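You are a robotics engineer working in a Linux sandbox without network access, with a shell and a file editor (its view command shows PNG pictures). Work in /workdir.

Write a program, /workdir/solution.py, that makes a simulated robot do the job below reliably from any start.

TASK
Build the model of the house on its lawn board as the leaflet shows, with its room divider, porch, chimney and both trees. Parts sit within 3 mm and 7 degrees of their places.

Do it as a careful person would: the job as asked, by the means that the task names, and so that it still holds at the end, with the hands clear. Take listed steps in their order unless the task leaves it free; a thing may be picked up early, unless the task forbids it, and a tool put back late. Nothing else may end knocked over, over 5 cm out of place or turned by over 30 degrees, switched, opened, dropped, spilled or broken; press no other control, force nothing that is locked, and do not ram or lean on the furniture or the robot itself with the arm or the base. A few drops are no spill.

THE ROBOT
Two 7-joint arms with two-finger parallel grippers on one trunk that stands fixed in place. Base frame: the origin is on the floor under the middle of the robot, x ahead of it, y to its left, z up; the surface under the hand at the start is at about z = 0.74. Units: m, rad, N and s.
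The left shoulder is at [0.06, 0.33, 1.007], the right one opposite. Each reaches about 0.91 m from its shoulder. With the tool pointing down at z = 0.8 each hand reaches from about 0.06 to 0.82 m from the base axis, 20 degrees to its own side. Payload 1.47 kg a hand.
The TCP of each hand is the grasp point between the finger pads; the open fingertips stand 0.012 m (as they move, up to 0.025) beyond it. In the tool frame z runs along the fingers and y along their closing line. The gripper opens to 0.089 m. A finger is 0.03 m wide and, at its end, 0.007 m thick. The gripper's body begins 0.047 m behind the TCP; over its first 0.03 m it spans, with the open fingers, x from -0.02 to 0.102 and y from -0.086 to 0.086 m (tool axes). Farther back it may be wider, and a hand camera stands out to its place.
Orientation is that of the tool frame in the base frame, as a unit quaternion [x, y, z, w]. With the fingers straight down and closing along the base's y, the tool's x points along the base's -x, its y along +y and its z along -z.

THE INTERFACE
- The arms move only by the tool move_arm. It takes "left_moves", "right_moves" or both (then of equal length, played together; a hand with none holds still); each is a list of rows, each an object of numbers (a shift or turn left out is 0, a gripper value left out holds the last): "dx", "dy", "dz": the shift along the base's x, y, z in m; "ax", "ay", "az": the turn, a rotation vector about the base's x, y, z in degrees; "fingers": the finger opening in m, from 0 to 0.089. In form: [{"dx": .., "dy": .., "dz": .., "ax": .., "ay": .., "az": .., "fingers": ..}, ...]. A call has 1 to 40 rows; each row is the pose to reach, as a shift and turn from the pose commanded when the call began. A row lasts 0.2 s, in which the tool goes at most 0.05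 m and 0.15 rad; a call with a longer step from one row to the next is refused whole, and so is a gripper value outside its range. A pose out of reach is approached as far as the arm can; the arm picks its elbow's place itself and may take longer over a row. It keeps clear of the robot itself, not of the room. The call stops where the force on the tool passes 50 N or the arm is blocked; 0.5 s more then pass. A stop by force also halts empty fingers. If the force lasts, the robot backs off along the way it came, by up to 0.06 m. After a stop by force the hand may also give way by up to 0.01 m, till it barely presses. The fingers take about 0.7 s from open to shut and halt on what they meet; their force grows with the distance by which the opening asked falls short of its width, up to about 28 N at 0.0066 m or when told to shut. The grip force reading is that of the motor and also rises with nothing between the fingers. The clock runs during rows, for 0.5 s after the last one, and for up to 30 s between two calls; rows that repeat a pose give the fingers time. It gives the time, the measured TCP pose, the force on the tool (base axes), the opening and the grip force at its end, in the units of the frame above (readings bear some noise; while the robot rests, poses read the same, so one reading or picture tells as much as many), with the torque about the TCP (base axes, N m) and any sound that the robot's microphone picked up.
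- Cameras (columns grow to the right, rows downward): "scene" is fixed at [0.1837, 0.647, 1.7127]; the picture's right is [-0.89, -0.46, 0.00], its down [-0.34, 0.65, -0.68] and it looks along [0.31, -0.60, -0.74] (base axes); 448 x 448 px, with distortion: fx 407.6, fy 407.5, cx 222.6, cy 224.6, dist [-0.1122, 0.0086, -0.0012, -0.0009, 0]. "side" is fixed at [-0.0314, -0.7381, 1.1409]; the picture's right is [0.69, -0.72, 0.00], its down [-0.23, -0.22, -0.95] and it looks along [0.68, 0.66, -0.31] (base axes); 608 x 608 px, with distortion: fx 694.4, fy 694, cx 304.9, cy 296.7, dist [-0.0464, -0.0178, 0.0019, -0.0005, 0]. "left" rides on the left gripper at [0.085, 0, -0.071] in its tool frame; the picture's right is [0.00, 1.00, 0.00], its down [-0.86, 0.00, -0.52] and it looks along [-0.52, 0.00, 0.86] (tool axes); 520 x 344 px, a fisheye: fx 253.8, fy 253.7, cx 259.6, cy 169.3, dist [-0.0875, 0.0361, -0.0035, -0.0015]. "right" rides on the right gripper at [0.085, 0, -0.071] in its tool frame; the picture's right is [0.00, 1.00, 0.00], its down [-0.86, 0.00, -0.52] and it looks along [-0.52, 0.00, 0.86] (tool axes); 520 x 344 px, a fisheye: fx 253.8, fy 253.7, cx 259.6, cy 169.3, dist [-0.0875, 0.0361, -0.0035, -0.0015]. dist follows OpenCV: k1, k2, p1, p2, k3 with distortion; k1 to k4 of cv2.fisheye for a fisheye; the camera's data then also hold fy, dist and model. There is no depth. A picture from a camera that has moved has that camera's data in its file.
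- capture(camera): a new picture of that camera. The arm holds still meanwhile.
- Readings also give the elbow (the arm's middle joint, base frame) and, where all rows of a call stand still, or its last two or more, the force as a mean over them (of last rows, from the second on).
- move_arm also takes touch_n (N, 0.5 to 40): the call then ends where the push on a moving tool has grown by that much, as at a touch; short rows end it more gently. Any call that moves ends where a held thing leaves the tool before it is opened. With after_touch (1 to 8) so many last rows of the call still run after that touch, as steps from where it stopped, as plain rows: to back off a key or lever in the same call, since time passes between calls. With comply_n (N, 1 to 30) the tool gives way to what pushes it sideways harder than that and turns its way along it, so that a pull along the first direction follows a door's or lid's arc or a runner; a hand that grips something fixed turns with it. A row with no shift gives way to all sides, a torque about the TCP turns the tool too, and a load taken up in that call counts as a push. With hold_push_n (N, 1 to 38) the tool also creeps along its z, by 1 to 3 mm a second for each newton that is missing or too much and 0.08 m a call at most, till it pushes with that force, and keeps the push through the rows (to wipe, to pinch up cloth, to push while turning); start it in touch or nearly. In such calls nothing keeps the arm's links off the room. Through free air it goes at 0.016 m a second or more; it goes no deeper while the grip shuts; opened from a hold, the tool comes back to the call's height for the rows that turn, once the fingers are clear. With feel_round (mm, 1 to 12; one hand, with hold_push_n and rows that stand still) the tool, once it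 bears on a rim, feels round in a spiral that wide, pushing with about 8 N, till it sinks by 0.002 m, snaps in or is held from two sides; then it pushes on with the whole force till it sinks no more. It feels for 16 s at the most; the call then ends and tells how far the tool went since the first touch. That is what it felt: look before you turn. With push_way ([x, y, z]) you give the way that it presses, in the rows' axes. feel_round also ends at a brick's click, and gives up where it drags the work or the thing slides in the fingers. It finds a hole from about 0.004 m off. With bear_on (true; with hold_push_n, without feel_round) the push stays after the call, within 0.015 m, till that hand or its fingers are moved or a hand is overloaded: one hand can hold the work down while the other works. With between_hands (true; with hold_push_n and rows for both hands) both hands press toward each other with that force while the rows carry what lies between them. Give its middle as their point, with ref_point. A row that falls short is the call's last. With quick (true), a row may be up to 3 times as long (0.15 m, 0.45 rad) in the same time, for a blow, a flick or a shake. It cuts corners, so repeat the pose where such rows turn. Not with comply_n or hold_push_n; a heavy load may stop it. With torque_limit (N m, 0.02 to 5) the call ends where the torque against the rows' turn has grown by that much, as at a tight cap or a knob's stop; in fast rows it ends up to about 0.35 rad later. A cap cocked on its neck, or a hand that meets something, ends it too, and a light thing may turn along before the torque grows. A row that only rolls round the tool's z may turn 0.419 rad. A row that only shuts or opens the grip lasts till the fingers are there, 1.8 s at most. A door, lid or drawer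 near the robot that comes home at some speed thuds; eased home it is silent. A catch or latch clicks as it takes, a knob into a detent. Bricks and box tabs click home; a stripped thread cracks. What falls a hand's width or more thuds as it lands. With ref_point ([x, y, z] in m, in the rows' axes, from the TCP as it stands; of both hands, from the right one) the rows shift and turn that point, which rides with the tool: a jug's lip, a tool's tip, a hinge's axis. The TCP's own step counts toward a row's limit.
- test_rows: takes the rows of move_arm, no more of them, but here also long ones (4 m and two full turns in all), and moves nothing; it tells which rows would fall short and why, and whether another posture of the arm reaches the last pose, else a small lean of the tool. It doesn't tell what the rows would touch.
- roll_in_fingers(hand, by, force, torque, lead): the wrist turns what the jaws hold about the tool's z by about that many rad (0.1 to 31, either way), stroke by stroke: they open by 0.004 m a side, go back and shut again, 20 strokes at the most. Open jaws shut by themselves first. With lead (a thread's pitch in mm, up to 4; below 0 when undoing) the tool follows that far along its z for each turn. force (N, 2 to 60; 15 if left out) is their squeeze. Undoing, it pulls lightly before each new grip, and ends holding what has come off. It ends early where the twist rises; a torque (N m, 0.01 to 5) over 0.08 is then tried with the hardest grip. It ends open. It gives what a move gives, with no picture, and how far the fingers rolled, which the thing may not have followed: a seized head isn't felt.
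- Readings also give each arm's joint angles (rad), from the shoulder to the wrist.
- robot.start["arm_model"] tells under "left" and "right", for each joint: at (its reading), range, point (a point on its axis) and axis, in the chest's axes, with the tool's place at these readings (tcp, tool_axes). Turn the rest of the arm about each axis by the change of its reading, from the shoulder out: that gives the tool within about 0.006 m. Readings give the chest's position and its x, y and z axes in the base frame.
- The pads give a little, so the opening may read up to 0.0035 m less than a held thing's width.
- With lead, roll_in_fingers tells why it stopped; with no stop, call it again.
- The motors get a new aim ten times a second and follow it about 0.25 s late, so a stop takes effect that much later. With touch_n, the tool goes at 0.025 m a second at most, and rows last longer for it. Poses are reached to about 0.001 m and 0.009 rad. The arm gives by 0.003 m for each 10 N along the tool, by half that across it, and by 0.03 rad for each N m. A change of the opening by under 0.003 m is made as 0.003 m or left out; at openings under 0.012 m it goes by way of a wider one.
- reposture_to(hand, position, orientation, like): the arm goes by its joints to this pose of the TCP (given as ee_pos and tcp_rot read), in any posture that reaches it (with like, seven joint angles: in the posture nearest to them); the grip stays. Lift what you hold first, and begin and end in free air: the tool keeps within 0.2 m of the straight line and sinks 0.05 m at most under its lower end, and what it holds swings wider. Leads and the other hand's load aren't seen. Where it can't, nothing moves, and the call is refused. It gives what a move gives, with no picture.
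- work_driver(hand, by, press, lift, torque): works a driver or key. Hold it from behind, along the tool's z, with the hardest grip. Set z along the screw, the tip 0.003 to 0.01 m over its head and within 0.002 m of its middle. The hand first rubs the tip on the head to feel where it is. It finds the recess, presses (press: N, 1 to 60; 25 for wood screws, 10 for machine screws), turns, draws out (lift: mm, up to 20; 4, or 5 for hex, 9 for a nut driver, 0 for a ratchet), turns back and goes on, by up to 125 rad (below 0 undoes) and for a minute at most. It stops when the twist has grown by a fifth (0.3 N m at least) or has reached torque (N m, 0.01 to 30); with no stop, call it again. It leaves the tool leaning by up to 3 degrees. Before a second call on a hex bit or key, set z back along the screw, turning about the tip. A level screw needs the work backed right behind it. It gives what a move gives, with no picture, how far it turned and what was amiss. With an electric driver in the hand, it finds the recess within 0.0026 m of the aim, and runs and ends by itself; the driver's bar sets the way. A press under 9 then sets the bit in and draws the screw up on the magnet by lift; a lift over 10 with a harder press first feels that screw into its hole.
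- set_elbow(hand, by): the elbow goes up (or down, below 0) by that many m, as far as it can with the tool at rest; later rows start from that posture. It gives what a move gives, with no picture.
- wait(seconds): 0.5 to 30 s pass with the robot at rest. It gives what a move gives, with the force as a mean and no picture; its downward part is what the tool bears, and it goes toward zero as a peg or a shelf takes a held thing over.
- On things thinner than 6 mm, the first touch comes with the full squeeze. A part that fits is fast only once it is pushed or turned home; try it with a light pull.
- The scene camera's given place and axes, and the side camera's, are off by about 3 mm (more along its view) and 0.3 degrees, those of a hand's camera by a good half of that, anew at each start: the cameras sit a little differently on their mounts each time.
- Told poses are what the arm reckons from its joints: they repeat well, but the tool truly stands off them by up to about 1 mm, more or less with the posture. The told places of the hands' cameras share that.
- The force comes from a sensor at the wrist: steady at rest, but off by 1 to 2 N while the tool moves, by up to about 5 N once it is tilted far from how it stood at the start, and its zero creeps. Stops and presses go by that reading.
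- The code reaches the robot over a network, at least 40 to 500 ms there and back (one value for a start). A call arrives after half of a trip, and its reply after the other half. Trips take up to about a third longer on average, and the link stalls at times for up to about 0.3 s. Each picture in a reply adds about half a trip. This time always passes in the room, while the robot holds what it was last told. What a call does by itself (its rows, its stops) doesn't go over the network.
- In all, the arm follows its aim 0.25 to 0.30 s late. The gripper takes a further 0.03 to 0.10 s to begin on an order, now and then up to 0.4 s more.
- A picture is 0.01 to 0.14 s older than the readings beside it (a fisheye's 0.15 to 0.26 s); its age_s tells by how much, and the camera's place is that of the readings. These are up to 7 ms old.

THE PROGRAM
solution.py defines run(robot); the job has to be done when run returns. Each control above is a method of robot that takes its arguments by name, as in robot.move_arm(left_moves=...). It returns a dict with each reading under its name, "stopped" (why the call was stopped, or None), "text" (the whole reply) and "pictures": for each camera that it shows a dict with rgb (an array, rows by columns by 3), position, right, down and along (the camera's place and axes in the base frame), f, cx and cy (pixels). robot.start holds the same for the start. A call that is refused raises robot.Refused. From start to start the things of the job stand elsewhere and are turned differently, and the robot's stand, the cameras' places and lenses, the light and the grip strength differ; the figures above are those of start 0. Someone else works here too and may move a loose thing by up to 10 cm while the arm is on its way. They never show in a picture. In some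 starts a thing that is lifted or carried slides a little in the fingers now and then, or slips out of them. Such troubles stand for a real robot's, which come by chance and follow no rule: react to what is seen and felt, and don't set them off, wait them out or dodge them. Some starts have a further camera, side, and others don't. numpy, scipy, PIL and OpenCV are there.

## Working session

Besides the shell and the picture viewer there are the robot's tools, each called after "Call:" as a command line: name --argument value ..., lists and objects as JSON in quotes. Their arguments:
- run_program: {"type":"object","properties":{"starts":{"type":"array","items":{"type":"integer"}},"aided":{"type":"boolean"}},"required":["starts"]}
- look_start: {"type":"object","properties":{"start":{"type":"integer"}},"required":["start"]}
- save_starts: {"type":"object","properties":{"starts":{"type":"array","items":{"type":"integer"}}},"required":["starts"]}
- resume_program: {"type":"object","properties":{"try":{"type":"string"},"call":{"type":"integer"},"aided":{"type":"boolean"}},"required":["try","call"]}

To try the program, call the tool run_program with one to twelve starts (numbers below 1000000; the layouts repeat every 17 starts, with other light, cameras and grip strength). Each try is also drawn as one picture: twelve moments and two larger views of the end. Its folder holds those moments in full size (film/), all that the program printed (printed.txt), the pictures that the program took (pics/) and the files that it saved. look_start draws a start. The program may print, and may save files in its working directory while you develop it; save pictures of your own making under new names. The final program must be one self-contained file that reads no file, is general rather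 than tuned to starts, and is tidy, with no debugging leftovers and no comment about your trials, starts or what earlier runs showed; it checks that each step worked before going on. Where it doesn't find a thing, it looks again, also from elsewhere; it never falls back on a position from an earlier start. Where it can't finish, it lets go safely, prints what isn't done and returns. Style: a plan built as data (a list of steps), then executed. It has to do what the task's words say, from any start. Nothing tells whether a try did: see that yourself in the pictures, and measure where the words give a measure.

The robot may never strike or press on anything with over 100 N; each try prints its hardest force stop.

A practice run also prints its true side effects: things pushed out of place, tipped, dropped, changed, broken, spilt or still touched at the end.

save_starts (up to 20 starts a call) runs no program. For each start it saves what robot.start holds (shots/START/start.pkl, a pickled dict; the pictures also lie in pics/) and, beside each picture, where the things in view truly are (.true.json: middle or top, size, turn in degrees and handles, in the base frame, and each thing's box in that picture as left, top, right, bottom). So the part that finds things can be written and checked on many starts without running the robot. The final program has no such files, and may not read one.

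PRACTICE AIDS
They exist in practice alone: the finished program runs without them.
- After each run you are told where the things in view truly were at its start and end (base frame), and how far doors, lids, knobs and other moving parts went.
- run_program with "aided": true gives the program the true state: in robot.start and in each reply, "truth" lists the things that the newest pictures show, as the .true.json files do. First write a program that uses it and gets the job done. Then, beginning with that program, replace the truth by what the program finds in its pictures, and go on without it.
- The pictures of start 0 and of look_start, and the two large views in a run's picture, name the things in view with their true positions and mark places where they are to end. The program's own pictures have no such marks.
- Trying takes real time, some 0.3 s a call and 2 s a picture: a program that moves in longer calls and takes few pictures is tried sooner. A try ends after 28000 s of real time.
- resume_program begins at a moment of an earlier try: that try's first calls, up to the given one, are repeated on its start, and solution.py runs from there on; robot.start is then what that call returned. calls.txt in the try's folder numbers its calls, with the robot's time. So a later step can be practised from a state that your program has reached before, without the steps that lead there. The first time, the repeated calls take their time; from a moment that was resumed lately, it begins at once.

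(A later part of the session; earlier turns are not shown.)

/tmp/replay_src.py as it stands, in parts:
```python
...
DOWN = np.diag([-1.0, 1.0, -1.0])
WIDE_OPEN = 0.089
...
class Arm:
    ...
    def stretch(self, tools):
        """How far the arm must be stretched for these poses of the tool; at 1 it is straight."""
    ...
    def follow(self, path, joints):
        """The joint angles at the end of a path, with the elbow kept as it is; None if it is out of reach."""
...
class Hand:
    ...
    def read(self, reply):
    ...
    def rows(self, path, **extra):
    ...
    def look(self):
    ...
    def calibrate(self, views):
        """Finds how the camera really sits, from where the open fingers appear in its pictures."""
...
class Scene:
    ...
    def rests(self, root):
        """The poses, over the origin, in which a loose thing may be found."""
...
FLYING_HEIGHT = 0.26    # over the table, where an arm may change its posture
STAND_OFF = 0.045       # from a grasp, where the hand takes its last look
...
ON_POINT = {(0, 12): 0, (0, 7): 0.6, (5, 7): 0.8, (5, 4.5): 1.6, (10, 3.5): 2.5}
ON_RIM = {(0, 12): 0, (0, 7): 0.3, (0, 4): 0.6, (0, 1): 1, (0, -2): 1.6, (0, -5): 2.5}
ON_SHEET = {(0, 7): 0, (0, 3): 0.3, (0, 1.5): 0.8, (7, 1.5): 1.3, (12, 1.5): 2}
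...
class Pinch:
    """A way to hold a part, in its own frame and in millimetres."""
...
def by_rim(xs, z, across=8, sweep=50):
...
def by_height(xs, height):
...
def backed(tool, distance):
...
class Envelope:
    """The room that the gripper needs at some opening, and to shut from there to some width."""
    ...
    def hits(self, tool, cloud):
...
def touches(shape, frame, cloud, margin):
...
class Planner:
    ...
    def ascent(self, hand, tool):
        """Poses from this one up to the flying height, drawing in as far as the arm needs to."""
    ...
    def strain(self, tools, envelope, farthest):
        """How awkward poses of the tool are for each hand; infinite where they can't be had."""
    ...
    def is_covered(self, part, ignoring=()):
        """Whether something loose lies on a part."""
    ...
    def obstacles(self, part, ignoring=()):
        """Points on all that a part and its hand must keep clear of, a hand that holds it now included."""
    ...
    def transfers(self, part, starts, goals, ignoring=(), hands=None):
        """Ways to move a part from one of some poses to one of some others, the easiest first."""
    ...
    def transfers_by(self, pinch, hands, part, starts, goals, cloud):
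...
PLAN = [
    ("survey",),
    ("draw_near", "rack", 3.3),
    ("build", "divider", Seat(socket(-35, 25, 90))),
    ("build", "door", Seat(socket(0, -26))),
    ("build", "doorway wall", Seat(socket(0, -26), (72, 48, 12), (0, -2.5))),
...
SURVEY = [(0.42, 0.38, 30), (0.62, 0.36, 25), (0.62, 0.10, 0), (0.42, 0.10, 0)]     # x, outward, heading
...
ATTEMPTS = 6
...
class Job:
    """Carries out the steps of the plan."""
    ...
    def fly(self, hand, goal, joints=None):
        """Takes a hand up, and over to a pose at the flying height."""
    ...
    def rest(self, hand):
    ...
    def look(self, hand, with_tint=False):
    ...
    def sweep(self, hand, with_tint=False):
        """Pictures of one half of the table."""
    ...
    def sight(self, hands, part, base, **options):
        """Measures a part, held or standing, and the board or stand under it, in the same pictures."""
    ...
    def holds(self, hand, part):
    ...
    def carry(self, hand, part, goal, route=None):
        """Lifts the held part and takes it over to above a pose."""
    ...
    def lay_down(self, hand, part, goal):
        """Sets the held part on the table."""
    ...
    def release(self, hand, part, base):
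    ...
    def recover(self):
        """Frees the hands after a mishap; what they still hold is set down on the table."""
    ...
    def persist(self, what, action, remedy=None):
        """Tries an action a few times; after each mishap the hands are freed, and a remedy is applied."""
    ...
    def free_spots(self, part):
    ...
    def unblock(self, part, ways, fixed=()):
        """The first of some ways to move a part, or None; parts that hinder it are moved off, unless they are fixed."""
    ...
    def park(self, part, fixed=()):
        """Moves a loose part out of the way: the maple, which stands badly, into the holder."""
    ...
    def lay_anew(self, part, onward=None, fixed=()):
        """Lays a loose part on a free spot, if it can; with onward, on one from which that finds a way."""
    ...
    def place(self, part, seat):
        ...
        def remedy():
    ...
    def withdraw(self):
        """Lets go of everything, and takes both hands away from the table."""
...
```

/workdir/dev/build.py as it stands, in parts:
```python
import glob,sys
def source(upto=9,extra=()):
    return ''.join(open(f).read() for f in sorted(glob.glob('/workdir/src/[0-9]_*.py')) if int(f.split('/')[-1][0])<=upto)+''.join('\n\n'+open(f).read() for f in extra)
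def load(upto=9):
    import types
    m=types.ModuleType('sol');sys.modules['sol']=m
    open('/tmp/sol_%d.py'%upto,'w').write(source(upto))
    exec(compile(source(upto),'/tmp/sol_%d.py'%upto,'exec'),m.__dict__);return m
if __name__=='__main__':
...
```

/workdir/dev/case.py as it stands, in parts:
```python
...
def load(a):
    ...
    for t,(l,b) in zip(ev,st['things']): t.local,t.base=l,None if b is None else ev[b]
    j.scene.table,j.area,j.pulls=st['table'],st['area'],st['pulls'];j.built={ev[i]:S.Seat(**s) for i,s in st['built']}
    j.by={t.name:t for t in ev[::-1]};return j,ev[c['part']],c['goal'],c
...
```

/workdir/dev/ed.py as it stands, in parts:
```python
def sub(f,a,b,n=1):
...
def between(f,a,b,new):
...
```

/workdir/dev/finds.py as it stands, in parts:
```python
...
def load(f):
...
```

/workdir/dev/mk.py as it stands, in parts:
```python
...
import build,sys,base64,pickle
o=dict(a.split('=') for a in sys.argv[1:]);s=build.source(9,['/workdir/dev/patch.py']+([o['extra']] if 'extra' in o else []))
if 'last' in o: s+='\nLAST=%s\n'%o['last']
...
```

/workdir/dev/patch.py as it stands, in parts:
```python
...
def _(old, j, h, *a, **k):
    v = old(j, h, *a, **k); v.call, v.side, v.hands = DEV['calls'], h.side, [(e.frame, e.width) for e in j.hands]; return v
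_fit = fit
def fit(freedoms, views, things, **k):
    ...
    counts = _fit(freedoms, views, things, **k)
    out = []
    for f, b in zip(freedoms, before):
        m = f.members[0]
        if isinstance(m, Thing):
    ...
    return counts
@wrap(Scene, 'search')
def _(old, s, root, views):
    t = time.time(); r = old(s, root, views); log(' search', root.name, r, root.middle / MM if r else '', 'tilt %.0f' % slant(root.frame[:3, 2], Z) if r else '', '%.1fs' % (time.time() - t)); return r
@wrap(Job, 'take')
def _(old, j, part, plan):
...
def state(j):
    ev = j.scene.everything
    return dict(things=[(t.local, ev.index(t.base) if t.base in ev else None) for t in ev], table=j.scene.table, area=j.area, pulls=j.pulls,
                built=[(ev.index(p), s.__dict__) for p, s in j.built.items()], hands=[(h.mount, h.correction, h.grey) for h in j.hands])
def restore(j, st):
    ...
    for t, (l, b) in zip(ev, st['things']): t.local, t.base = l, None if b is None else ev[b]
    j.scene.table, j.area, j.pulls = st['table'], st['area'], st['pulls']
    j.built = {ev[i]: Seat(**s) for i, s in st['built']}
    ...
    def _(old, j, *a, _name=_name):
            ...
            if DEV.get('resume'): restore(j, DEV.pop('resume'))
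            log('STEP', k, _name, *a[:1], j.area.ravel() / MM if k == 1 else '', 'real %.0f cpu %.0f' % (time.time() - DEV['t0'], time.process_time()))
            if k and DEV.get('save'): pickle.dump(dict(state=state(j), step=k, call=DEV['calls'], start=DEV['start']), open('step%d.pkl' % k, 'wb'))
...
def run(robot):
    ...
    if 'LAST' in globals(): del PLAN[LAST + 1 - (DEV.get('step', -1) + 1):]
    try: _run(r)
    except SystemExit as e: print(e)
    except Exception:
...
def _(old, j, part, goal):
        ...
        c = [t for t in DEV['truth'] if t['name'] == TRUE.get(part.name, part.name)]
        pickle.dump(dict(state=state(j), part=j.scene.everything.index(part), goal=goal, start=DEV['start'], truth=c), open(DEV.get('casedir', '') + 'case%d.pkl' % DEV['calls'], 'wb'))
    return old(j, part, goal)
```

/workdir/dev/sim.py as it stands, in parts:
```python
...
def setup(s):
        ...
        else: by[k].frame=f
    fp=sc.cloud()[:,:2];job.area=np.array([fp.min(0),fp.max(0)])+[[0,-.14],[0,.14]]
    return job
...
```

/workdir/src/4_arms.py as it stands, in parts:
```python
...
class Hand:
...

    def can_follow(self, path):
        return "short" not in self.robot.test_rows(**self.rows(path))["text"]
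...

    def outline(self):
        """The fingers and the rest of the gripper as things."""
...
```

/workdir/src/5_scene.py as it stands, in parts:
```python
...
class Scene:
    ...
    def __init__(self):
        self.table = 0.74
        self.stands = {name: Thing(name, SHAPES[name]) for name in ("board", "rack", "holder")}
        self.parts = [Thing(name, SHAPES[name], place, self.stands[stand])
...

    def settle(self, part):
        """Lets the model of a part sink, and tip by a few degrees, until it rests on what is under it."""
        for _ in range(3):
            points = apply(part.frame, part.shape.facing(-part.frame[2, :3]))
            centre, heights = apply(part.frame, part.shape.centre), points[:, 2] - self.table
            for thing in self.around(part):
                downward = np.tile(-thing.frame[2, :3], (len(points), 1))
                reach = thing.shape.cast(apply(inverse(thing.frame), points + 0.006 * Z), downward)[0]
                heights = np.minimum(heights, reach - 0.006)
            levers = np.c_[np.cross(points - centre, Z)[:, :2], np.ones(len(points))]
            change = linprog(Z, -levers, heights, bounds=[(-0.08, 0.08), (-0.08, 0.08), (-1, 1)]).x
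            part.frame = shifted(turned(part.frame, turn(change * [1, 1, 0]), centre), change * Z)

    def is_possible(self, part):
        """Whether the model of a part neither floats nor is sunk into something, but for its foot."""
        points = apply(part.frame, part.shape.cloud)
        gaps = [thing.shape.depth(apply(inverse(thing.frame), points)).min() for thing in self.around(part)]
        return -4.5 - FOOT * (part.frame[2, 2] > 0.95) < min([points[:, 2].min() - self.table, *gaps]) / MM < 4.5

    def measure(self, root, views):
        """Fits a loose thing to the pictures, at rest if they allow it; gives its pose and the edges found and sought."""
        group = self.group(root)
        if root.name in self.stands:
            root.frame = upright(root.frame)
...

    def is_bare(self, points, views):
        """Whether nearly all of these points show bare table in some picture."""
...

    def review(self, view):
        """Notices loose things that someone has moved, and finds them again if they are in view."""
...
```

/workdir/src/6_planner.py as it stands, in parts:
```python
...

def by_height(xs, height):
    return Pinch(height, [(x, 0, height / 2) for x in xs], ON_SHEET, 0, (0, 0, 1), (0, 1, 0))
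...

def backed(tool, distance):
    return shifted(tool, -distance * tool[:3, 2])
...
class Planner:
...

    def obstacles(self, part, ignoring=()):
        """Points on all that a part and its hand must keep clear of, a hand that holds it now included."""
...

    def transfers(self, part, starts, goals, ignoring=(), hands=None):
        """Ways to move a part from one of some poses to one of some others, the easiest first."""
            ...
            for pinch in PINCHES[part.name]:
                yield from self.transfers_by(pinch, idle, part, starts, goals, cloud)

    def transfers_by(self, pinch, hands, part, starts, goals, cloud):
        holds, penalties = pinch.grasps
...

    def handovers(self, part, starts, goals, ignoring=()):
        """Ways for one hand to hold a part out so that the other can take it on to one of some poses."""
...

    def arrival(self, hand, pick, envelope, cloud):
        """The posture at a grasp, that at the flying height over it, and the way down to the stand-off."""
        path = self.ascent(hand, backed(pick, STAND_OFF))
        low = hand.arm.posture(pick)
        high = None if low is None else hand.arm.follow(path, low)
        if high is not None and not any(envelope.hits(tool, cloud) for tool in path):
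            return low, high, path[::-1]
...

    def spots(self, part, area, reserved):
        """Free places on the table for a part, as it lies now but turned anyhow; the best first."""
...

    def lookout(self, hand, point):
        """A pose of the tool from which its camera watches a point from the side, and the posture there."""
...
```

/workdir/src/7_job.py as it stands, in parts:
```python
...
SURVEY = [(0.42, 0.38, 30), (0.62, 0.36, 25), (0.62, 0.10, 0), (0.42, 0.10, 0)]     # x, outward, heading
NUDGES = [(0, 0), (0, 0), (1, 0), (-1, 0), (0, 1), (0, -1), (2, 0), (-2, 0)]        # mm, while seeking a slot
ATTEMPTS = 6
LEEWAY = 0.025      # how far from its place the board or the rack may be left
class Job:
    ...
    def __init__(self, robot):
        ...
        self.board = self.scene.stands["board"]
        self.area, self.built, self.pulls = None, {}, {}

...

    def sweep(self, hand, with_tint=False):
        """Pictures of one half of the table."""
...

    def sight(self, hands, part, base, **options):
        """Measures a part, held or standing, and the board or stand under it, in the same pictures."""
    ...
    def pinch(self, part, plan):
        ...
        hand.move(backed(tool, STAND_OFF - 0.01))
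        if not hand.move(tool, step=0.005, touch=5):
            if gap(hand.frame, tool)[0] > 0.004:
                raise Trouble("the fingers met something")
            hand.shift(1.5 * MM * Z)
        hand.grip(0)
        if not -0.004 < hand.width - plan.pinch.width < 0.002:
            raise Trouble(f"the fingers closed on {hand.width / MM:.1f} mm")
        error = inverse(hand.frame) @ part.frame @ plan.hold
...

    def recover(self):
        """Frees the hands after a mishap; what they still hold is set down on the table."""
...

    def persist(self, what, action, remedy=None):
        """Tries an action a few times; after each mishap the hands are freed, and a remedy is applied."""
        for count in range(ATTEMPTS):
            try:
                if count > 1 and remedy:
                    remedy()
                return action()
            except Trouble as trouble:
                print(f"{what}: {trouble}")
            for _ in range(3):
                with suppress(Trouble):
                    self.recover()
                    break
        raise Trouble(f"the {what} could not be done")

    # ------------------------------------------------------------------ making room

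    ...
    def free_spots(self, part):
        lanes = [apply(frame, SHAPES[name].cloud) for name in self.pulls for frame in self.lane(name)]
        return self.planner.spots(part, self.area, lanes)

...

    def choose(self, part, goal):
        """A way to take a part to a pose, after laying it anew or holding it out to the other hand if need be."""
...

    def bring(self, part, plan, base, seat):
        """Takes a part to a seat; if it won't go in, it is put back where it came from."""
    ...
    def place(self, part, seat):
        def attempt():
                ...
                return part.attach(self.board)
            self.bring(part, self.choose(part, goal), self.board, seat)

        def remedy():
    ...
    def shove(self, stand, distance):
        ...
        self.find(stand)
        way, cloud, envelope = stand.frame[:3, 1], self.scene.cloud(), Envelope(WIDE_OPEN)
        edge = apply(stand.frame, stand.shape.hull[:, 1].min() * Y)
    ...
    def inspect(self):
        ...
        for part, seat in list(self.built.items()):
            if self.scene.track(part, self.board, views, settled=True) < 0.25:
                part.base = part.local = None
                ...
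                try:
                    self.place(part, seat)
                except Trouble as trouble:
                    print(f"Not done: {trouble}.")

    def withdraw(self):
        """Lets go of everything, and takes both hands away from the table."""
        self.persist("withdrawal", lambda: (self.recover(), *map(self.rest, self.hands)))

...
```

```bash
cd /workdir/dev; python3 - <<'E'
from ed import *
# ---- planner
between(P,"def by_height(xs, height):","def backed(",'''def by_height(xs, height, sweep=0, pads=ON_SHEET):
    return Pinch(height, [(x, 0, height / 2) for x in xs], pads, sweep, (0, 0, 1), (0, 1, 0))


def by_eave(side):
    down = unit(np.array([0, side, -PITCH]))
    return Pinch(4.7, [(x, 56 * side, 14.65) for x in (0, -35, 35)], ON_RIM, 30, tuple(np.cross(X, down)), tuple(down))


# The first pinch of a part suits its seat; the others are for picking it up where that one can't.
LONG_WALL = by_rim((0, -28, 28, -56, 56), 65), by_rim((-62, 62), 62, sweep=100)
BY_TRUNK = Pinch(8, [(0, 0, 9)], ON_POINT, 130)
PINCHES = {
    "divider": [by_rim((0, -28, 28), 58), by_rim((-33, 33), 55, sweep=100), by_height((0, -18, 18), 68)],
    "door": [by_rim((0,), 41, sweep=90), Pinch(24, [(0, 0, 41), (0, 0, 30), (0, 0, 18)], ON_SHEET, 100, (1, 0, 0)),
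             by_height((0,), 52, 90)],
    "doorway wall": [*LONG_WALL, by_height((-43, 43), 75)],
    "window wall": [*LONG_WALL, by_height((0, -25, 25, -45, 45), 75)],
    "gable": [Pinch(8, [(0, 0, 95), (-28, 0, 80), (28, 0, 80)], ON_RIM), by_rim((-43, 43), 68, sweep=100),
              Pinch(80, [(0, 0, -8.5)], {(0, 3): 0, (0, 1.5): 0.5}, 0, (1, 0, 0), (0, 1, 0))],
    "column": [Pinch(10, [(0, 0, 44)], ON_POINT, 100), Pinch(10, [(0, 0, 12), (0, 0, 28)], ON_POINT, 130),
               by_height((0,), 64, 0, {(0, 3.5): 0, (7, 3.5): 0.5, (12, 3.5): 1})],
    "canopy": [Pinch(80, [(0, 0, 5)], ON_SHEET), Pinch(46, [(0, y, 5) for y in (0, -20, 20)], ON_SHEET, 100, (1, 0, 0)),
               Pinch(80, [(-11, 0, 5), (11, 0, 5)], ON_SHEET, 100),
               Pinch(10, [(11, y, 5) for y in (0, -28, 28)], ON_RIM, 100, (0, 0, 1), (1, 0, 0))],
    "roof": [by_rim((0, -25, 25, -50, 50), 57, 9.6), by_eave(1), by_eave(-1)],
    "chimney": [Pinch(22, [(0, 0, 133)], ON_POINT, 100),
                Pinch(17.7, [(0, 0, z) for z in (105, 70, 35, 12)], ON_POINT, 130)],
    "maple": [Pinch(38, [(0, 0, 45)], ON_POINT, 100), BY_TRUNK],
    "fir": [Pinch(34, [(0, 0, 31)], ON_POINT, 100), Pinch(27, [(0, 0, 48)], ON_POINT, 100), BY_TRUNK],
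}


''')
between(P,"    def transfers(self, part","    def transfers_by",'''    def transfers(self, part, starts, goals, ignoring=(), hands=None, besides=()):
        """Ways to move a part from one of some poses to one of some others, the easiest first."""
        if not len(starts) or not len(goals) or np.array_equal(starts[0], part.frame) and self.is_covered(part, ignoring):
            return
        cloud = np.vstack([self.obstacles(part, ignoring), *besides])
        idle = hands or [hand for hand in self.hands if part.base is not hand.tool]
        for pinch in PINCHES[part.name]:
            yield from self.transfers_by(pinch, idle, part, starts, goals, cloud)

''')
between(P,"    def obstacles(self","    def transfers(self","")
sub(P,"cloud = np.vstack([self.obstacles(part, ignoring), *besides])\n        idle = hands or [hand for hand in self.hands if part.base is not hand.tool]","cloud = np.vstack([self.scene.cloud(without=(part, *ignoring)), *besides])")
sub(P,"self.transfers_by(pinch, idle, part","self.transfers_by(pinch, hands or self.hands, part")
between(P,"    def handovers(self","    def arrival(self",'''    def can_lift(self, part, frame, ignoring=()):
        return any(self.transfers(part, [frame], [shifted(frame, 0.2 * Z - 0.1 * X)], ignoring))

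    def detours(self, part, spots, ignoring=(), onward=None):
        """Ways to lay a part on one of some spots; with onward, on one from which that finds a way."""
        for first in range(0, len(spots) * self.can_lift(part, part.frame, ignoring), 12):
            goals = spots[first:first + 12]
            if onward:
                goals = [plan.start for plan in itertools.islice(onward(goals, ignoring), 3)]
            yield from self.transfers(part, [part.frame], goals, ignoring)

    def meetings(self, part, giver):
        """Poses in which one hand may hold a part out to the other."""
        point = max(0.48, self.scene.area[0, 0] + 0.07), 0, self.scene.table + 0.21
        flips = (0,) if len(part.symmetries()) > 1 else (0, 180)
        for heading, tilt, flip in itertools.product((0, 25, -25), (45, 62), flips):
            meeting = pose(rotation=about(Z, heading) @ about(X, tilt * giver.outward) @ about(Z, flip))
            yield shifted(meeting, point - apply(meeting, part.shape.middle))

    def takeover(self, part, giver, pinch, meeting, hold, goals, ignoring=(), margin=0.005):
        """A way for the other hand to take a part that is held out on to one of some poses, or None."""
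        body = Envelope(pinch.opening, margin, 2 * margin).cloud
        takers = [hand for hand in self.hands if hand is not giver]
        return next(self.transfers(part, [meeting], goals, ignoring, takers, [apply(meeting @ hold, body)]), None)

    def handovers(self, part, starts, goals, ignoring=()):
        """Ways for one hand to hold a part out so that the other can take it on to one of some poses."""
        if part.shape.radius > 0.05 and any(self.can_lift(part, start, ignoring) for start in starts[:3]):
            for giver, meeting in itertools.chain(*zip(*([(hand, each) for each in self.meetings(part, hand)]
                                                         for hand in self.hands))):
                for plan in itertools.islice(self.transfers(part, starts, [meeting], ignoring, [giver]), 4):
                    if self.takeover(part, giver, plan.pinch, plan.goal, plan.hold, goals, ignoring):
                        yield plan

    def stroke(self, point, way, axes, opening, headings, cloud):
        """A hand, its pose with the fingertips at a point, and its arrival there, for a push along a way; or None."""
        envelope = Envelope(opening)
        for lean, heading, hand in itertools.product((0, 15, 30), headings, self.hands[::1 if point[1] > 0 else -1]):
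            tool = pose(rotation=axes @ about(Z, 90) @ about(Y, -lean) @ about(Z, heading) @ DOWN)
            corners = apply(tool, envelope.corners)
            tool = shifted(tool, point - corners[corners[:, 2] < corners[:, 2].min() + MM].mean(axis=0))
            path = [tool, *trace([tool, shifted(tool, way)], 0.01)]
            if hand.arm.stretch(np.array(path)).max() < 0.98 and not any(envelope.hits(each, cloud) for each in path):
                arrival = self.arrival(hand, tool, envelope, self.scene.cloud())
                if arrival and hand.arm.follow(path, arrival[0]) is not None:
                    return hand, tool, arrival

    def slides(self, part):
        """Ways, and strokes for them, to draw a part under the shut fingertips to where it can be pinched."""
        start, cloud, (low, high) = part.frame, self.scene.cloud(without=[part]), self.scene.area
        stands = [thing for thing in self.scene.around(part) if thing.name in self.scene.stands]
        axes = self.scene.stands["board"].frame[:3, :3]
        ways = [frame @ about(Z, degrees) @ X for degrees in range(0, 360, 45)
                for frame in {id(each): each for each in [stand.frame[:3, :3] for stand in stands] or [axes]}.values()]
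        top = apply(start, part.shape.facing(start[2, :3]))
        point = top[np.argmin(np.linalg.norm((top - apply(start, part.shape.centre))[:, :2], axis=1) - 0.1 * top[:, 2])]
        for length, way in itertools.product((0.03, 0.05, 0.08, 0.12, 0.16), ways):
            end = (part.middle + length * way)[:2]
            if any(whose == [part] and way @ old > 0.9 for *whose, old in self.tried) or np.any((end < low) | (end > high)) \\
                    or any(touches(part.shape, shifted(start, share * way + 3 * MM * Z), cloud, -2.5 * MM)
                           for share in np.arange(0.01, length + MM, 0.01)):
                continue
            if self.can_lift(part, self.scene.dropped(part, shifted(start, (length - 0.015) * way))):
                for aside in (0 * X, X, -X, Y, -Y):
                    stroke = self.stroke(point + 0.005 * axes @ aside, length * way, axes, 0, (180, 90, -90, 0), cloud)
                    if stroke:
                        yield length * way, stroke

''')
sub(P,"""        ways = [frame @ about(Z, degrees) @ X for degrees in range(0, 360, 45)
                for frame in {id(each): each for each in [stand.frame[:3, :3] for stand in stands] or [axes]}.values()]
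""","""        ways = [frame @ about(Z, degrees) @ X for frame in [stand.frame[:3, :3] for stand in stands] or [axes]
                for degrees in range(0, 360, 45)]
""")
sub(P,"""        path = self.ascent(hand, backed(pick, STAND_OFF))
""","""        path = self.ascent(hand, backed(pick, STAND_OFF))
        if len(path) < 3:
            path.append(backed(path[-1], 0.08))
""")
between(P,"    def spots(self","    def lookout",'''    def restings(self, hand, part, spots):
        """Poses on some spots, and ways there, in which a hand can let go of the part that it holds."""
        goals = (np.array(spots).reshape(-1, 1, 4, 4) @ part.symmetries()).reshape(-1, 4, 4)
        envelope, cloud = Envelope(hand.pinch.opening, 0.5 * MM), self.scene.cloud(without=[part])
        costs = self.strain(goals @ inverse(part.local), envelope, 1)[self.hands.index(hand)]
        for k in np.argsort(costs)[:40]:
            if costs[k] < np.inf and not envelope.hits(goals[k] @ inverse(part.local), cloud):
                if route := self.onward(hand, part, goals[k]):
                    yield goals[k], route

    def spots(self, part, reserved):
        """Free places on the table for a part: first as it lies now, but turned anyhow, and the roomiest first."""
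        cell, (low, high) = 0.005, self.scene.area
        taken = np.vstack([self.scene.cloud(without=[part]), *reserved])[:, :2]
        free = np.ones(((high - low) / cell + 1).astype(int), np.uint8)
        cells = ((taken - low) / cell).astype(int)
        free[tuple(cells[np.all((cells >= 0) & (cells < free.shape), axis=1)].T)] = 0
        room = cv2.distanceTransform(free, cv2.DIST_L2, 3) * cell
        grid = np.mgrid[low[0]:high[0]:0.02, low[1]:high[1]:0.02].reshape(2, -1).T
        ups, spots = part.symmetries()[:, :3, :3] @ part.frame[2, :3], []
        for attitude in sorted(part.attitudes(), key=lambda rotation: -np.max(ups @ rotation[2])):
            found = []
            for degrees in range(0, 360, 30):
                frame = part.resting(about(Z, degrees) @ attitude, self.scene.table)
                outline = apply(frame, part.shape.cloud[::len(part.shape.cloud) // 80])[:, :2]
                places = grid[np.all((grid + outline.min(axis=0) > low) & (grid + outline.max(axis=0) < high), axis=1)]
                cells = ((places[:, None] + outline - low) / cell).astype(int)
                clear = np.minimum(room[cells[..., 0], cells[..., 1]].min(axis=1), 0.05)
                worth = np.minimum(clear, places[:, 0] + outline[:, 0].min() - low[0] + 0.02) \\
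                    - 0.05 * np.linalg.norm(places - part.middle[:2], axis=1)
                found += [(worth[k], shifted(frame, np.r_[places[k], 0]))
                          for k in np.argsort(-worth)[:90:6] if clear[k] > 0.02]
            spots += [frame for _, frame in sorted(found, key=lambda pair: -pair[0])[:96]]
        return spots

''')
# ---- scene
sub(S,"        self.table = 0.74\n","        self.table, self.area = 0.74, None      # its height, and the corners of where things may be laid\n")
sub(S,"    def is_possible(",'''    def dropped(self, part, frame):
        """Where a part would come to rest from some pose."""
        model = Thing(part.name, part.shape, frame)
        for _ in range(3):
            self.settle(model, [part])
        return model.frame

    def is_possible(''')
sub(S,'''    def settle(self, part):''','''    def settle(self, part, without=()):''')
sub(S,"""            for thing in self.around(part):
                downward""","""            for thing in set(self.around(part)) - set(without):
                downward""")
sub(S,"gives its pose and the edges found and sought.","gives the edge points found and sought.")
# ---- arms
between(A,"    def can_follow(self","    def outline(self",'''    def order(self, control, **arguments):
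        try:
            reply = getattr(self.robot, control)(**arguments)
        except self.robot.Refused as refusal:
            raise Trouble(f"the {self.side} arm refused: {refusal}")
        if control != "test_rows":
            self.read(reply)
        return reply

    def can_follow(self, path):
        return "short" not in self.order("test_rows", **self.rows(path))["text"]

    def move(self, *corners, step=0.035, touch=None, **extra):
        """Goes through these poses in straight lines; tells whether it got there without a touch."""
        path = trace([self.frame, *corners], step) + [corners[-1]]
        for part in np.array_split(path, (len(path) + 19) // 20):
            reply = self.order("move_arm", **self.rows(part, **extra), **({"touch_n": touch} if touch else {}))
            if reply["stopped"] and touch and "as much as was asked" in reply["stopped"]:
                return False
            if reply["stopped"]:
                raise Trouble(reply["stopped"].split(";")[0])
            if "out of reach" in reply["text"]:
                back = 0.015 * unit((self.arm.shoulder - self.frame[:3, 3]) * [1, 1, 0]) + 0.01 * Z
                self.order("move_arm", **self.rows([shifted(self.frame, back)] * 2), touch_n=5)
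                raise Trouble(f"the {self.side} hand can't reach that far")
        if not touch and gap(self.frame, corners[-1])[0] > 0.003:       # the arm had given way to a push before
            self.order("move_arm", **self.rows(trace([self.frame, corners[-1]], 0.01)))
        return True

    def shift(self, way, **options):
        return self.move(shifted(self.frame, way), **options)

    def rub(self, way, force):
        """Moves along a way while pressing down, and lifts off."""
        path = trace([self.frame, shifted(self.frame, way)], 0.005)
        self.order("move_arm", **self.rows([self.frame] * 3 + path + path[-1:]), hold_push_n=force, push_way=[0, 0, -1])
        with suppress(Trouble):     # to the robot, what both fingertips have pressed on counts as held
            self.shift(0.015 * Z, step=0.005)

    def grip(self, opening):
        self.order("move_arm", **self.rows([self.frame] * 2, fingers=float(opening)))

    def reposture(self, goal, joints):
        self.order("reposture_to", hand=self.side, position=goal[:3, 3].tolist(), like=joints.tolist(),
                   orientation=Rotation.from_matrix(goal[:3, :3]).as_quat().tolist())

''')
# ---- job
sub(J,"NUDGES =","SECOND_LOOK = [(0.60, 0.50, -40), (0.65, 0.30, -70), (0.62, 0.05, -150), (0.48, 0.15, -100)]\nNUDGES =")
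sub(J,"ATTEMPTS = 6","ATTEMPTS = 10")
sub(J,"self.area, self.built, self.pulls = None, {}, {}","self.built, self.pulls, self.misses = {}, {}, []")
between(J,"    def sweep(self","    def sight(self",'''    def sweep(self, hand, stations, with_tint=False):
        """Pictures of one half of the table."""
        self.rest(self.other(hand))
        views = []
        for x, outward, heading in stations:
            tool = pose((x, outward * hand.outward, self.scene.table + FLYING_HEIGHT + 0.02),
                        about(Z, heading * hand.outward) @ DOWN)
            if not views:
                self.fly(hand, tool)
            hand.move(tool, step=0.045, **({} if self.scene.group(hand.tool)[1:] else {"fingers": WIDE_OPEN}))
            views.append(self.look(hand, with_tint))
        return views

    def survey(self):
        views = []
        for hand in self.hands:
            views += self.sweep(hand, SURVEY, with_tint=True)
            hand.calibrate(views[-len(SURVEY):])
        for root in self.scene.loose * 2:
            if self.scene.locate(root, views) and root is self.board:
                self.scene.table = self.board.frame[2, 3] - BOARD_HEIGHT * MM
        for root in self.scene.loose:
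            self.find(root)
        self.scene.chart(views)

    def find(self, root):
        """Makes sure that it is known where a loose thing is; places where the fingers missed it come last."""
        views = []
        for stations in (SURVEY, SECOND_LOOK):
            if root.local is None:
                views += [view for hand in self.hands for view in self.sweep(hand, stations)]
                for other in self.scene.loose:
                    if other.local is not None:
                        self.scene.locate(other, views)
                self.scene.locate(root, views, self.misses)
        if root.local is None and not self.scene.locate(root, views):
            raise Trouble(f"the {root.name} is nowhere to be seen")

''')
between(S,"    def is_bare(","    def review(",'''    def chart(self, views):
        """Notes where things may be laid: among those that are there, and to their sides if the table is bare there."""
        footprint = self.cloud()[:, :2]
        self.area = np.array([footprint.min(axis=0), footprint.max(axis=0)])
        near, far = self.area[:, 0]
        for end, more in ((0, -0.14), (1, 0.14)):
            strip = np.array([(x, self.area[end, 1] + share * more, self.table)
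                              for x in np.linspace(near, (near + far) / 2, 8) for share in (0.3, 0.6, 1)])
            bare = [(view.likeness(view.colours(view.project(strip)[None])[0], np.array(TABLE_COLOUR)) > 0.5)
                    & visible(view, strip, self.known) for view in views]
            self.area[end, 1] += more * (np.any(bare, axis=0).mean() > 0.9)

''')
sub(J,"""        if not -0.004 < hand.width - plan.pinch.width < 0.002:
""","""        if hand.width < 0.002 and part.base is not self.other(hand).tool:
            self.misses.append(part.middle)
            part.base = part.local = None
        if not -0.004 < hand.width - plan.pinch.width < 0.002:
""")
between(J,"    def recover(self):","    def persist(",'''    def free_hands(self):
        """Opens the hands after a mishap; what they still hold is set down on the table."""
        for hand in self.hands:
            for part in self.scene.group(hand.tool)[1:]:
                if not self.holds(hand, part):
                    part.base = part.local = None
            if not self.scene.group(hand.tool)[1:] and hand.width < 0.085 and hand.frame[2, 3] < self.scene.table + 0.3:
                hand.grip(min(hand.width + 0.012, WIDE_OPEN))
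                hand.move(backed(hand.frame, 0.03), step=0.012)
        for hand in self.hands:
            for part in self.scene.group(hand.tool)[1:]:
                self.set_aside(hand, part)

    def set_aside(self, hand, part):
        """Lays the held part on a free spot, or else lowers it where it is until it rests."""
        self.rest(self.other(hand))
        for goal, route in self.planner.restings(hand, part, self.free_spots(part)):
            self.carry(hand, part, goal, route)
            return self.lay_down(hand, part, goal)
        hand.shift((self.scene.table - hand.frame[2, 3]) * Z, step=0.005, touch=4)
        self.release(hand, part, None)
        part.local = None

''')
between(J,"    def persist(","    # ------------------------------------------------------------------ making room",'''    def persist(self, what, action, remedy=None):
        """Tries an action a few times; after each mishap the hands are freed and what was lost is looked for."""
        for count in range(ATTEMPTS):
            try:
                if count:
                    self.free_hands()
                    for root in self.scene.loose:
                        self.find(root)
                if count > 2 and remedy:
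                    remedy()
                return action()
            except Trouble as trouble:
                print(f"{what}: {trouble}")
        raise Trouble(f"the {what} could not be done")

''')
sub(J,"self.planner.spots(part, self.area, lanes)","self.planner.spots(part, lanes)")
between(J,"    def choose(self","    def bring(self",'''    def slide(self, part):
        """Draws a part that can't be pinched where it lies to a better place, under the shut fingertips."""
        for way, (hand, tool, arrival) in self.planner.slides(part):
            before = part.frame
            self.arrive(hand, arrival, part, 0)
            if hand.move(shifted(tool, -0.006 * Z), step=0.004, touch=3):
                part.local = None
                raise Trouble("the fingertips did not meet it")
            hand.rub(way, 6)
            hand.move(backed(hand.frame, STAND_OFF), fingers=0.03)
            part.frame = self.scene.dropped(part, shifted(part.frame, way))
            hand.shift(0.04 * Z, fingers=WIDE_OPEN)
            if not self.scene.locate(part, [self.look(hand)]):
                part.local = None
            elif gap(part.frame, before)[0] < 0.3 * np.linalg.norm(way):
                self.planner.tried.append((part, unit(way)))
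            return

    def arrive(self, hand, arrival, root, opening):
        """Brings the empty hand to the stand-off of a stroke, and checks that the thing to be moved is still there."""
        _, joints, descent = arrival
        self.rest(self.other(hand))
        self.fly(hand, descent[0], joints)
        hand.move(*descent, fingers=opening)
        before = root.frame
        if not self.scene.locate(root, [self.look(hand)]):
            root.local = None
        if root.local is None or root.error(before)[0] > 0.008:
            raise Trouble(f"the {root.name} is not where it was")

    def hand_over(self, part, plan, goal):
        """Holds a part out to the other hand; gives the way for that to take it on."""
        giver = plan.hand
        self.take(part, plan)
        self.carry(giver, part, plan.goal, plan.route)
        self.sight([giver], part, None)
        for meeting in self.planner.meetings(part, giver):
            meeting = min(meeting @ part.symmetries(), key=lambda each: gap(each, part.frame)[1])
            tool = meeting @ inverse(part.local)
            onward = self.planner.takeover(part, giver, plan.pinch, meeting, inverse(part.local), [goal], margin=0.002)
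            if onward and gap(tool, giver.frame)[1] < 70 and giver.can_follow([tool]):
                giver.move(tool, step=0.02)
                return onward
        raise Trouble("the other hand can't take it over")

    def choose(self, part, goal):
        """A way to take a part to a pose, after laying it anew or holding it out to the other hand if need be."""
        for kind in (self.planner.transfers, self.planner.handovers):
            def ways(starts, ignoring):
                return kind(part, starts, [goal], ignoring)

            plan = self.unblock(part, lambda ignoring: ways([part.frame], ignoring))
            if not plan and part.base is None and self.lay_anew(part, ways):
                plan = next(ways([part.frame], ()), None)
                if not plan:
                    raise Trouble("it did not come to lie as planned")
            if plan:
                return plan if kind == self.planner.transfers else self.hand_over(part, plan, goal)
        if part.base is None:
            self.slide(part)
        raise Trouble("there was no way to take it from where it lay")

''')
sub(J,"""            self.bring(part, self.choose(part, goal), self.board, seat)
""","""            for other in self.scene.strays:
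                if other is not part and np.all(np.abs(apply(inverse(self.board.frame), other.middle)[:2]) < (0.15, 0.1)):
                    self.park(other, [part])
            self.bring(part, self.choose(part, goal), self.board, seat)
""")
between(J,"        way, cloud, envelope = stand.frame[:3, 1]","        if not hand.move(tool, step=0.005, touch=5):\n            raise Trouble(\"the fingers met something\")\n        hand.shift((distance",'''        axes, way = stand.frame[:3, :3], stand.frame[:3, 1]
        point = apply(stand.frame, (stand.shape.hull[:, 1].min() - 0.035) * Y) * [1, 1, 0] + (self.scene.table + 0.004) * Z
        stroke = self.planner.stroke(point, (distance + 0.02) * way, axes, WIDE_OPEN, (180, 0),
                                     self.scene.cloud(without=self.scene.group(stand)))
        if not stroke:
            raise Trouble("there is no room for the fingers")
        hand, tool, arrival = stroke
        self.arrive(hand, arrival, stand, WIDE_OPEN)
''')
sub(J,"""            if self.scene.track(part, self.board, views, settled=True) < 0.25:""","""            if part.base is self.board and self.scene.track(part, self.board, views, settled=True) < 0.25:""")
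between(J,"                try:\n                    self.place(part, seat)","    def withdraw","""                self.place(part, seat)

""")
between(J,"        self.persist(\"withdrawal\"",None,'''        for _ in range(3):
            with suppress(Trouble):
                self.free_hands()
                for hand in self.hands:
                    self.rest(hand)
                return


def run(robot):
    job, left = Job(robot), list(PLAN)
    try:
        while left:
            action, *arguments = left[0]
            getattr(job, action)(*arguments)
            left.pop(0)
        print("The house is built.")
    except Exception as trouble:
        print(f"Stopped: {trouble}.")
        print("Not done:", ", ".join(" ".join(step[:2]) for step in left if step[0] != "withdraw"))
        job.withdraw()
''')
sub('dev/patch.py',"""@wrap(Scene, 'search')
def _(old, s, root, views):
    t = time.time(); r = old(s, root, views); log(' search', root.name, r, root.middle / MM if r else '', 'tilt %.0f' % slant(root.frame[:3, 2], Z) if r else '', '%.1fs' % (time.time() - t)); return r
""","""@wrap(Scene, 'locate')
def _(old, s, root, views, *a):
    ev = s.everything; t = time.time(); before = root.local; DEV['quiet'] = True; DEV['weighs'] = []
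    rec = dict(part=ev.index(root), table=s.table, things=[(t.local, ev.index(t.base) if t.base in ev else None) if t.base is None or t.base in ev else (None, None) for t in ev],
               views=[dict(call=v.call, side=v.side, frame=v.frame, grey=v.grey, focal=v.focal, centre=v.centre, distortion=v.distortion, hands=v.hands, truth=v.truth) for v in views])
    try: r = old(s, root, views, *a)
    finally: DEV['quiet'] = False
    rec['old'] = root.local if r else None
    with open(DEV.get('casedir', '') + 'finds.pkl', 'ab') as f: pickle.dump(rec, f)
    keep, DEV['truth'] = DEV['truth'], [t for v in views for t in v.truth]
    log(' locate', root.name, '%d views' % len(views), r, *((root.middle / MM, 'tilt %.0f' % slant(root.frame[:3, 2], Z), truth(root), 'NEW' if before is None else vec(before, root.frame)) if r else ()), DEV['weighs'], '%.1fs' % (time.time() - t))
    DEV['truth'] = keep; return r
@wrap(Scene, 'weigh')
def _(old, s, root, views):
    r = old(s, root, views); DEV.get('weighs', []).append('%d/%.2f' % r); return r
""")
sub('dev/patch.py',"v.call, v.side, v.hands = DEV['calls'], h.side,","v.truth, v.call, v.side, v.hands = DEV['truth'], DEV['calls'], h.side,")
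sub('dev/patch.py',"    out = []\n    for f, b","    out = []\n    if DEV.get('quiet'): return counts\n    for f, b")
sub('dev/patch.py',"area=j.area","area=j.scene.area");sub('dev/patch.py',"j.scene.table, j.area,","j.scene.table, j.scene.area,");sub('dev/patch.py',"j.area.ravel()","j.scene.area.ravel()")
sub('dev/patch.py',"'case%d.pkl' % DEV['calls']","'case%d.pkl' % DEV['calls']")
sub('dev/patch.py',"    try: _run(r)\n","    try: _run(r)\n")
for f in ('case.py','ck.py'): sub('dev/'+f,"j.scene.table,j.area,","j.scene.table,j.scene.area,")
sub('dev/sim.py',"job.area=","job.scene.area=")
E
cat >> patch.py <<'E'
@wrap(Job, 'withdraw')
def _(old, j):
    import sys
    if sys.exc_info()[1] is not None and not isinstance(sys.exc_info()[1], Trouble): log(traceback.format_exc()); print('CRASH', traceback.format_exc().strip().split('\n')[-3][:100])
    return old(j)
@wrap(Job, 'slide')
def _(old, j, part):
    log('SLIDE', part.name); return old(j, part)
@wrap(Hand, 'rub')
def _(old, h, way, force):
    a = h.frame; old(h, way, force); log('  rub', way / MM, vec(a, h.frame)[:3])
@wrap(Job, 'hand_over')
def _(old, j, part, *a):
    log('HANDOVER', part.name); return old(j, part, *a)
@wrap(Job, 'set_aside')
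def _(old, j, hand, part):
    log('SET ASIDE', part.name); return old(j, hand, part)
E
cat /tmp/a.txt /tmp/b.txt | grep -v "^\[" | tr '\n' ' '; ls ../data/finds | wc -l; pgrep -f grab.py
```

```text
14.0 573 14.10 990 14.12 665 14.13 304 14.16 317 14.7 414 14.8 241 191
6462
6464
6466
6467
```

```bash
cd /workdir/dev; export OMP_NUM_THREADS=1 OPENBLAS_NUM_THREADS=1; while pgrep -f grab.py >/dev/null; do sleep 5; done; ls ../data/finds | wc -l; ls ../data/finds | grep -c search; rm -f /tmp/bad_*; (timeout 500 python3 finds.py 0/2 '*search*' > /tmp/a.txt 2>&1 & timeout 500 python3 finds.py 1/2 '*search*' > /tmp/b.txt 2>&1; wait); cat /tmp/a.txt /tmp/b.txt
```

```text
Still running in the background as job /tmp/bash_jobs.1000/a2b0129815d4 (pid 6637).
```

```bash
cat /tmp/bash_jobs.1000/a2b0129815d4/stdout /tmp/bash_jobs.1000/a2b0129815d4/stderr
```

```text
236
56
BAD  14.0_0363_column_search 4 old [444.   4.] new [420.   0.] tilt 90
BAD  14.10_0639_column_search 4 old [488.  91.] new [431.  36.] tilt 0
BAD  14.10_0743_canopy_search 4 old [28. 40.] new [281.  49.] tilt 49
BAD  14.10_0938_column_search 4 old [237.  62.] new [233.  83.] tilt 19
BAD  14.10_0959_column_search 8 old None new [299.   4.] tilt 19
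BAD  14.10_0980_column_search 4 old None new [239.  71.] tilt 19
BAD  14.12_0094_door_search 4 old [8. 2.] new [7. 0.] tilt 90
ok   14.13_0158_window_search 4 old None new [2. 0.] tilt 47
ok   14.13_0178_window_search 4 old [28. 23.] new [1. 1.] tilt 47
BAD  14.13_0298_gable_search 4 old [0. 1.] new [5. 6.] tilt 89
ok   14.5_0070_divider_search 4 old [  7. 180.] new [1. 0.] tilt 180
ok   14.5_0092_divider_search 4 old [  6. 179.] new [1. 0.] tilt 180
28 median [2.7, 0.7, 2.1, 0.3] time 2.3 max 4.4
BAD  14.0_0352_column_search 4 old [391.   1.] new [442.   0.] tilt 90
BAD  14.10_0769_roof_search 4 old [15. 50.] new [ 35. 169.] tilt 180
BAD  14.10_0923_column_search 4 old [240.  79.] new [436.  71.] tilt 19
BAD  14.10_0949_column_search 4 old None new [377.  71.] tilt 19
BAD  14.10_0969_column_search 4 old [237.  71.] new [447.  71.] tilt 19
BAD  14.10_0990_column_search 8 old None new [297.  17.] tilt 19
ok   14.12_0514_chimney_search 4 old [9. 2.] new [2. 0.] tilt 0
ok   14.13_0168_window_search 8 old None new [1. 1.] tilt 47
ok   14.5_0059_divider_search 4 old [  7. 179.] new [1. 0.] tilt 180
ok   14.5_0081_divider_search 4 old [  7. 179.] new [1. 0.] tilt 180
ok   14.5_0103_divider_search 4 old [  7. 179.] new [1. 0.] tilt 180
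BAD  14.7_0366_gable_search 4 old [ 2. 86.] new [ 9. 69.] tilt 90
ok   14.8_0106_door_search 4 old [ 6. 15.] new [3. 2.] tilt 75
ok   14.9_0470_gable_search 4 old [3. 7.] new [3. 0.] tilt 90
28 median [2.4, 1.2, 2.2, 0.1] time 2.4 max 6.4
```

```bash
cd /workdir/dev; export OMP_NUM_THREADS=1 OPENBLAS_NUM_THREADS=1; cat > x.py <<'E'
from finds import *
ims=[]
for n in ('14.0_0352_column','14.10_0639_column','14.10_0743_canopy','14.10_0923_column','14.12_0094_door','14.13_0298_gable','14.10_0769_roof','14.7_0366_gable'):
    r,sc,part,views,truth=load('/workdir/data/finds/%s_search.pkl'%n);w=sc.weigh;W=[]
    def weigh(root,views):
        x=w(root,views);W.append('%d/%.2f%s'%(*x,'' if sc.is_possible(root) else '!'));return x
    sc.weigh=weigh;sc.locate(part,views);print(n,W,part.middle*1e3,{(tuple(np.round(t['centre'],3).tolist()),t['tilt']) for t in truth})
    ims.append(crop(part,views,np.array(truth[0]['centre']),n))
    if 'col' in n or 'cano' in n: ims.append(crop(part,views,part.middle,'found'))
mont(ims,'/workdir/view/a.png',6)
E
python3 x.py
```

```text
14.0_0352_column ['35/0.63', '31/0.64', '33/0.65', '16/0.58', '10/0.55', '-42/0.26', '-48/0.24', '-30/0.29'] [899.  -8. 744.] {((0.506, -0.209, 0.763), 90)}
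14.10_0639_column ['33/0.68', '29/0.78', '4/0.56', '34/0.65', '35/0.72', '12/0.63', '8/0.59', '18/0.58'] [863. -97. 767.] {((0.459, -0.249, 0.772), 0)}
14.10_0743_canopy ['-44/0.31', '51/0.92'] [278.  63. 744.] {((0.525, -0.061, 0.794), 49)}
14.10_0923_column ['-1/0.48', '-3/0.47', '28/0.78', '0/0.50', '-1/0.49', '-4/0.46', '8/0.59', '-7/0.43'] [ 948. -131.  743.] {((0.526, -0.031, 0.786), 19), ((0.459, -0.249, 0.772), 0)}
14.12_0094_door ['65/0.86', '65/0.86', '65/0.86', '16/0.58', '65/0.86', '63/0.82', '14/0.56', '0/0.00'] [ 508. -206.  743.] {((0.502, -0.21, 0.744), 90)}
14.13_0298_gable ['355/0.81', '357/0.81', '359/0.81', '355/0.81', '-75/0.44', '-231/0.33', '355/0.81', '355/0.81'] [708.  71. 769.] {((0.71, 0.071, 0.764), 89)}
14.10_0769_roof ['-23/0.43', '-40/0.35', '29/0.59', '51/0.65', '32/0.60', '31/0.60', '-30/0.40', '22/0.56'] [ 687. -318.  781.] {((0.68, -0.286, 0.771), 180)}
14.7_0366_gable ['76/0.56', '-11/0.49', '80/0.56', '153/0.61', '128/0.59', '138/0.62', '-161/0.35', '200/0.65'] [578. 143. 822.] {((0.572, 0.143, 0.815), 90)}
```

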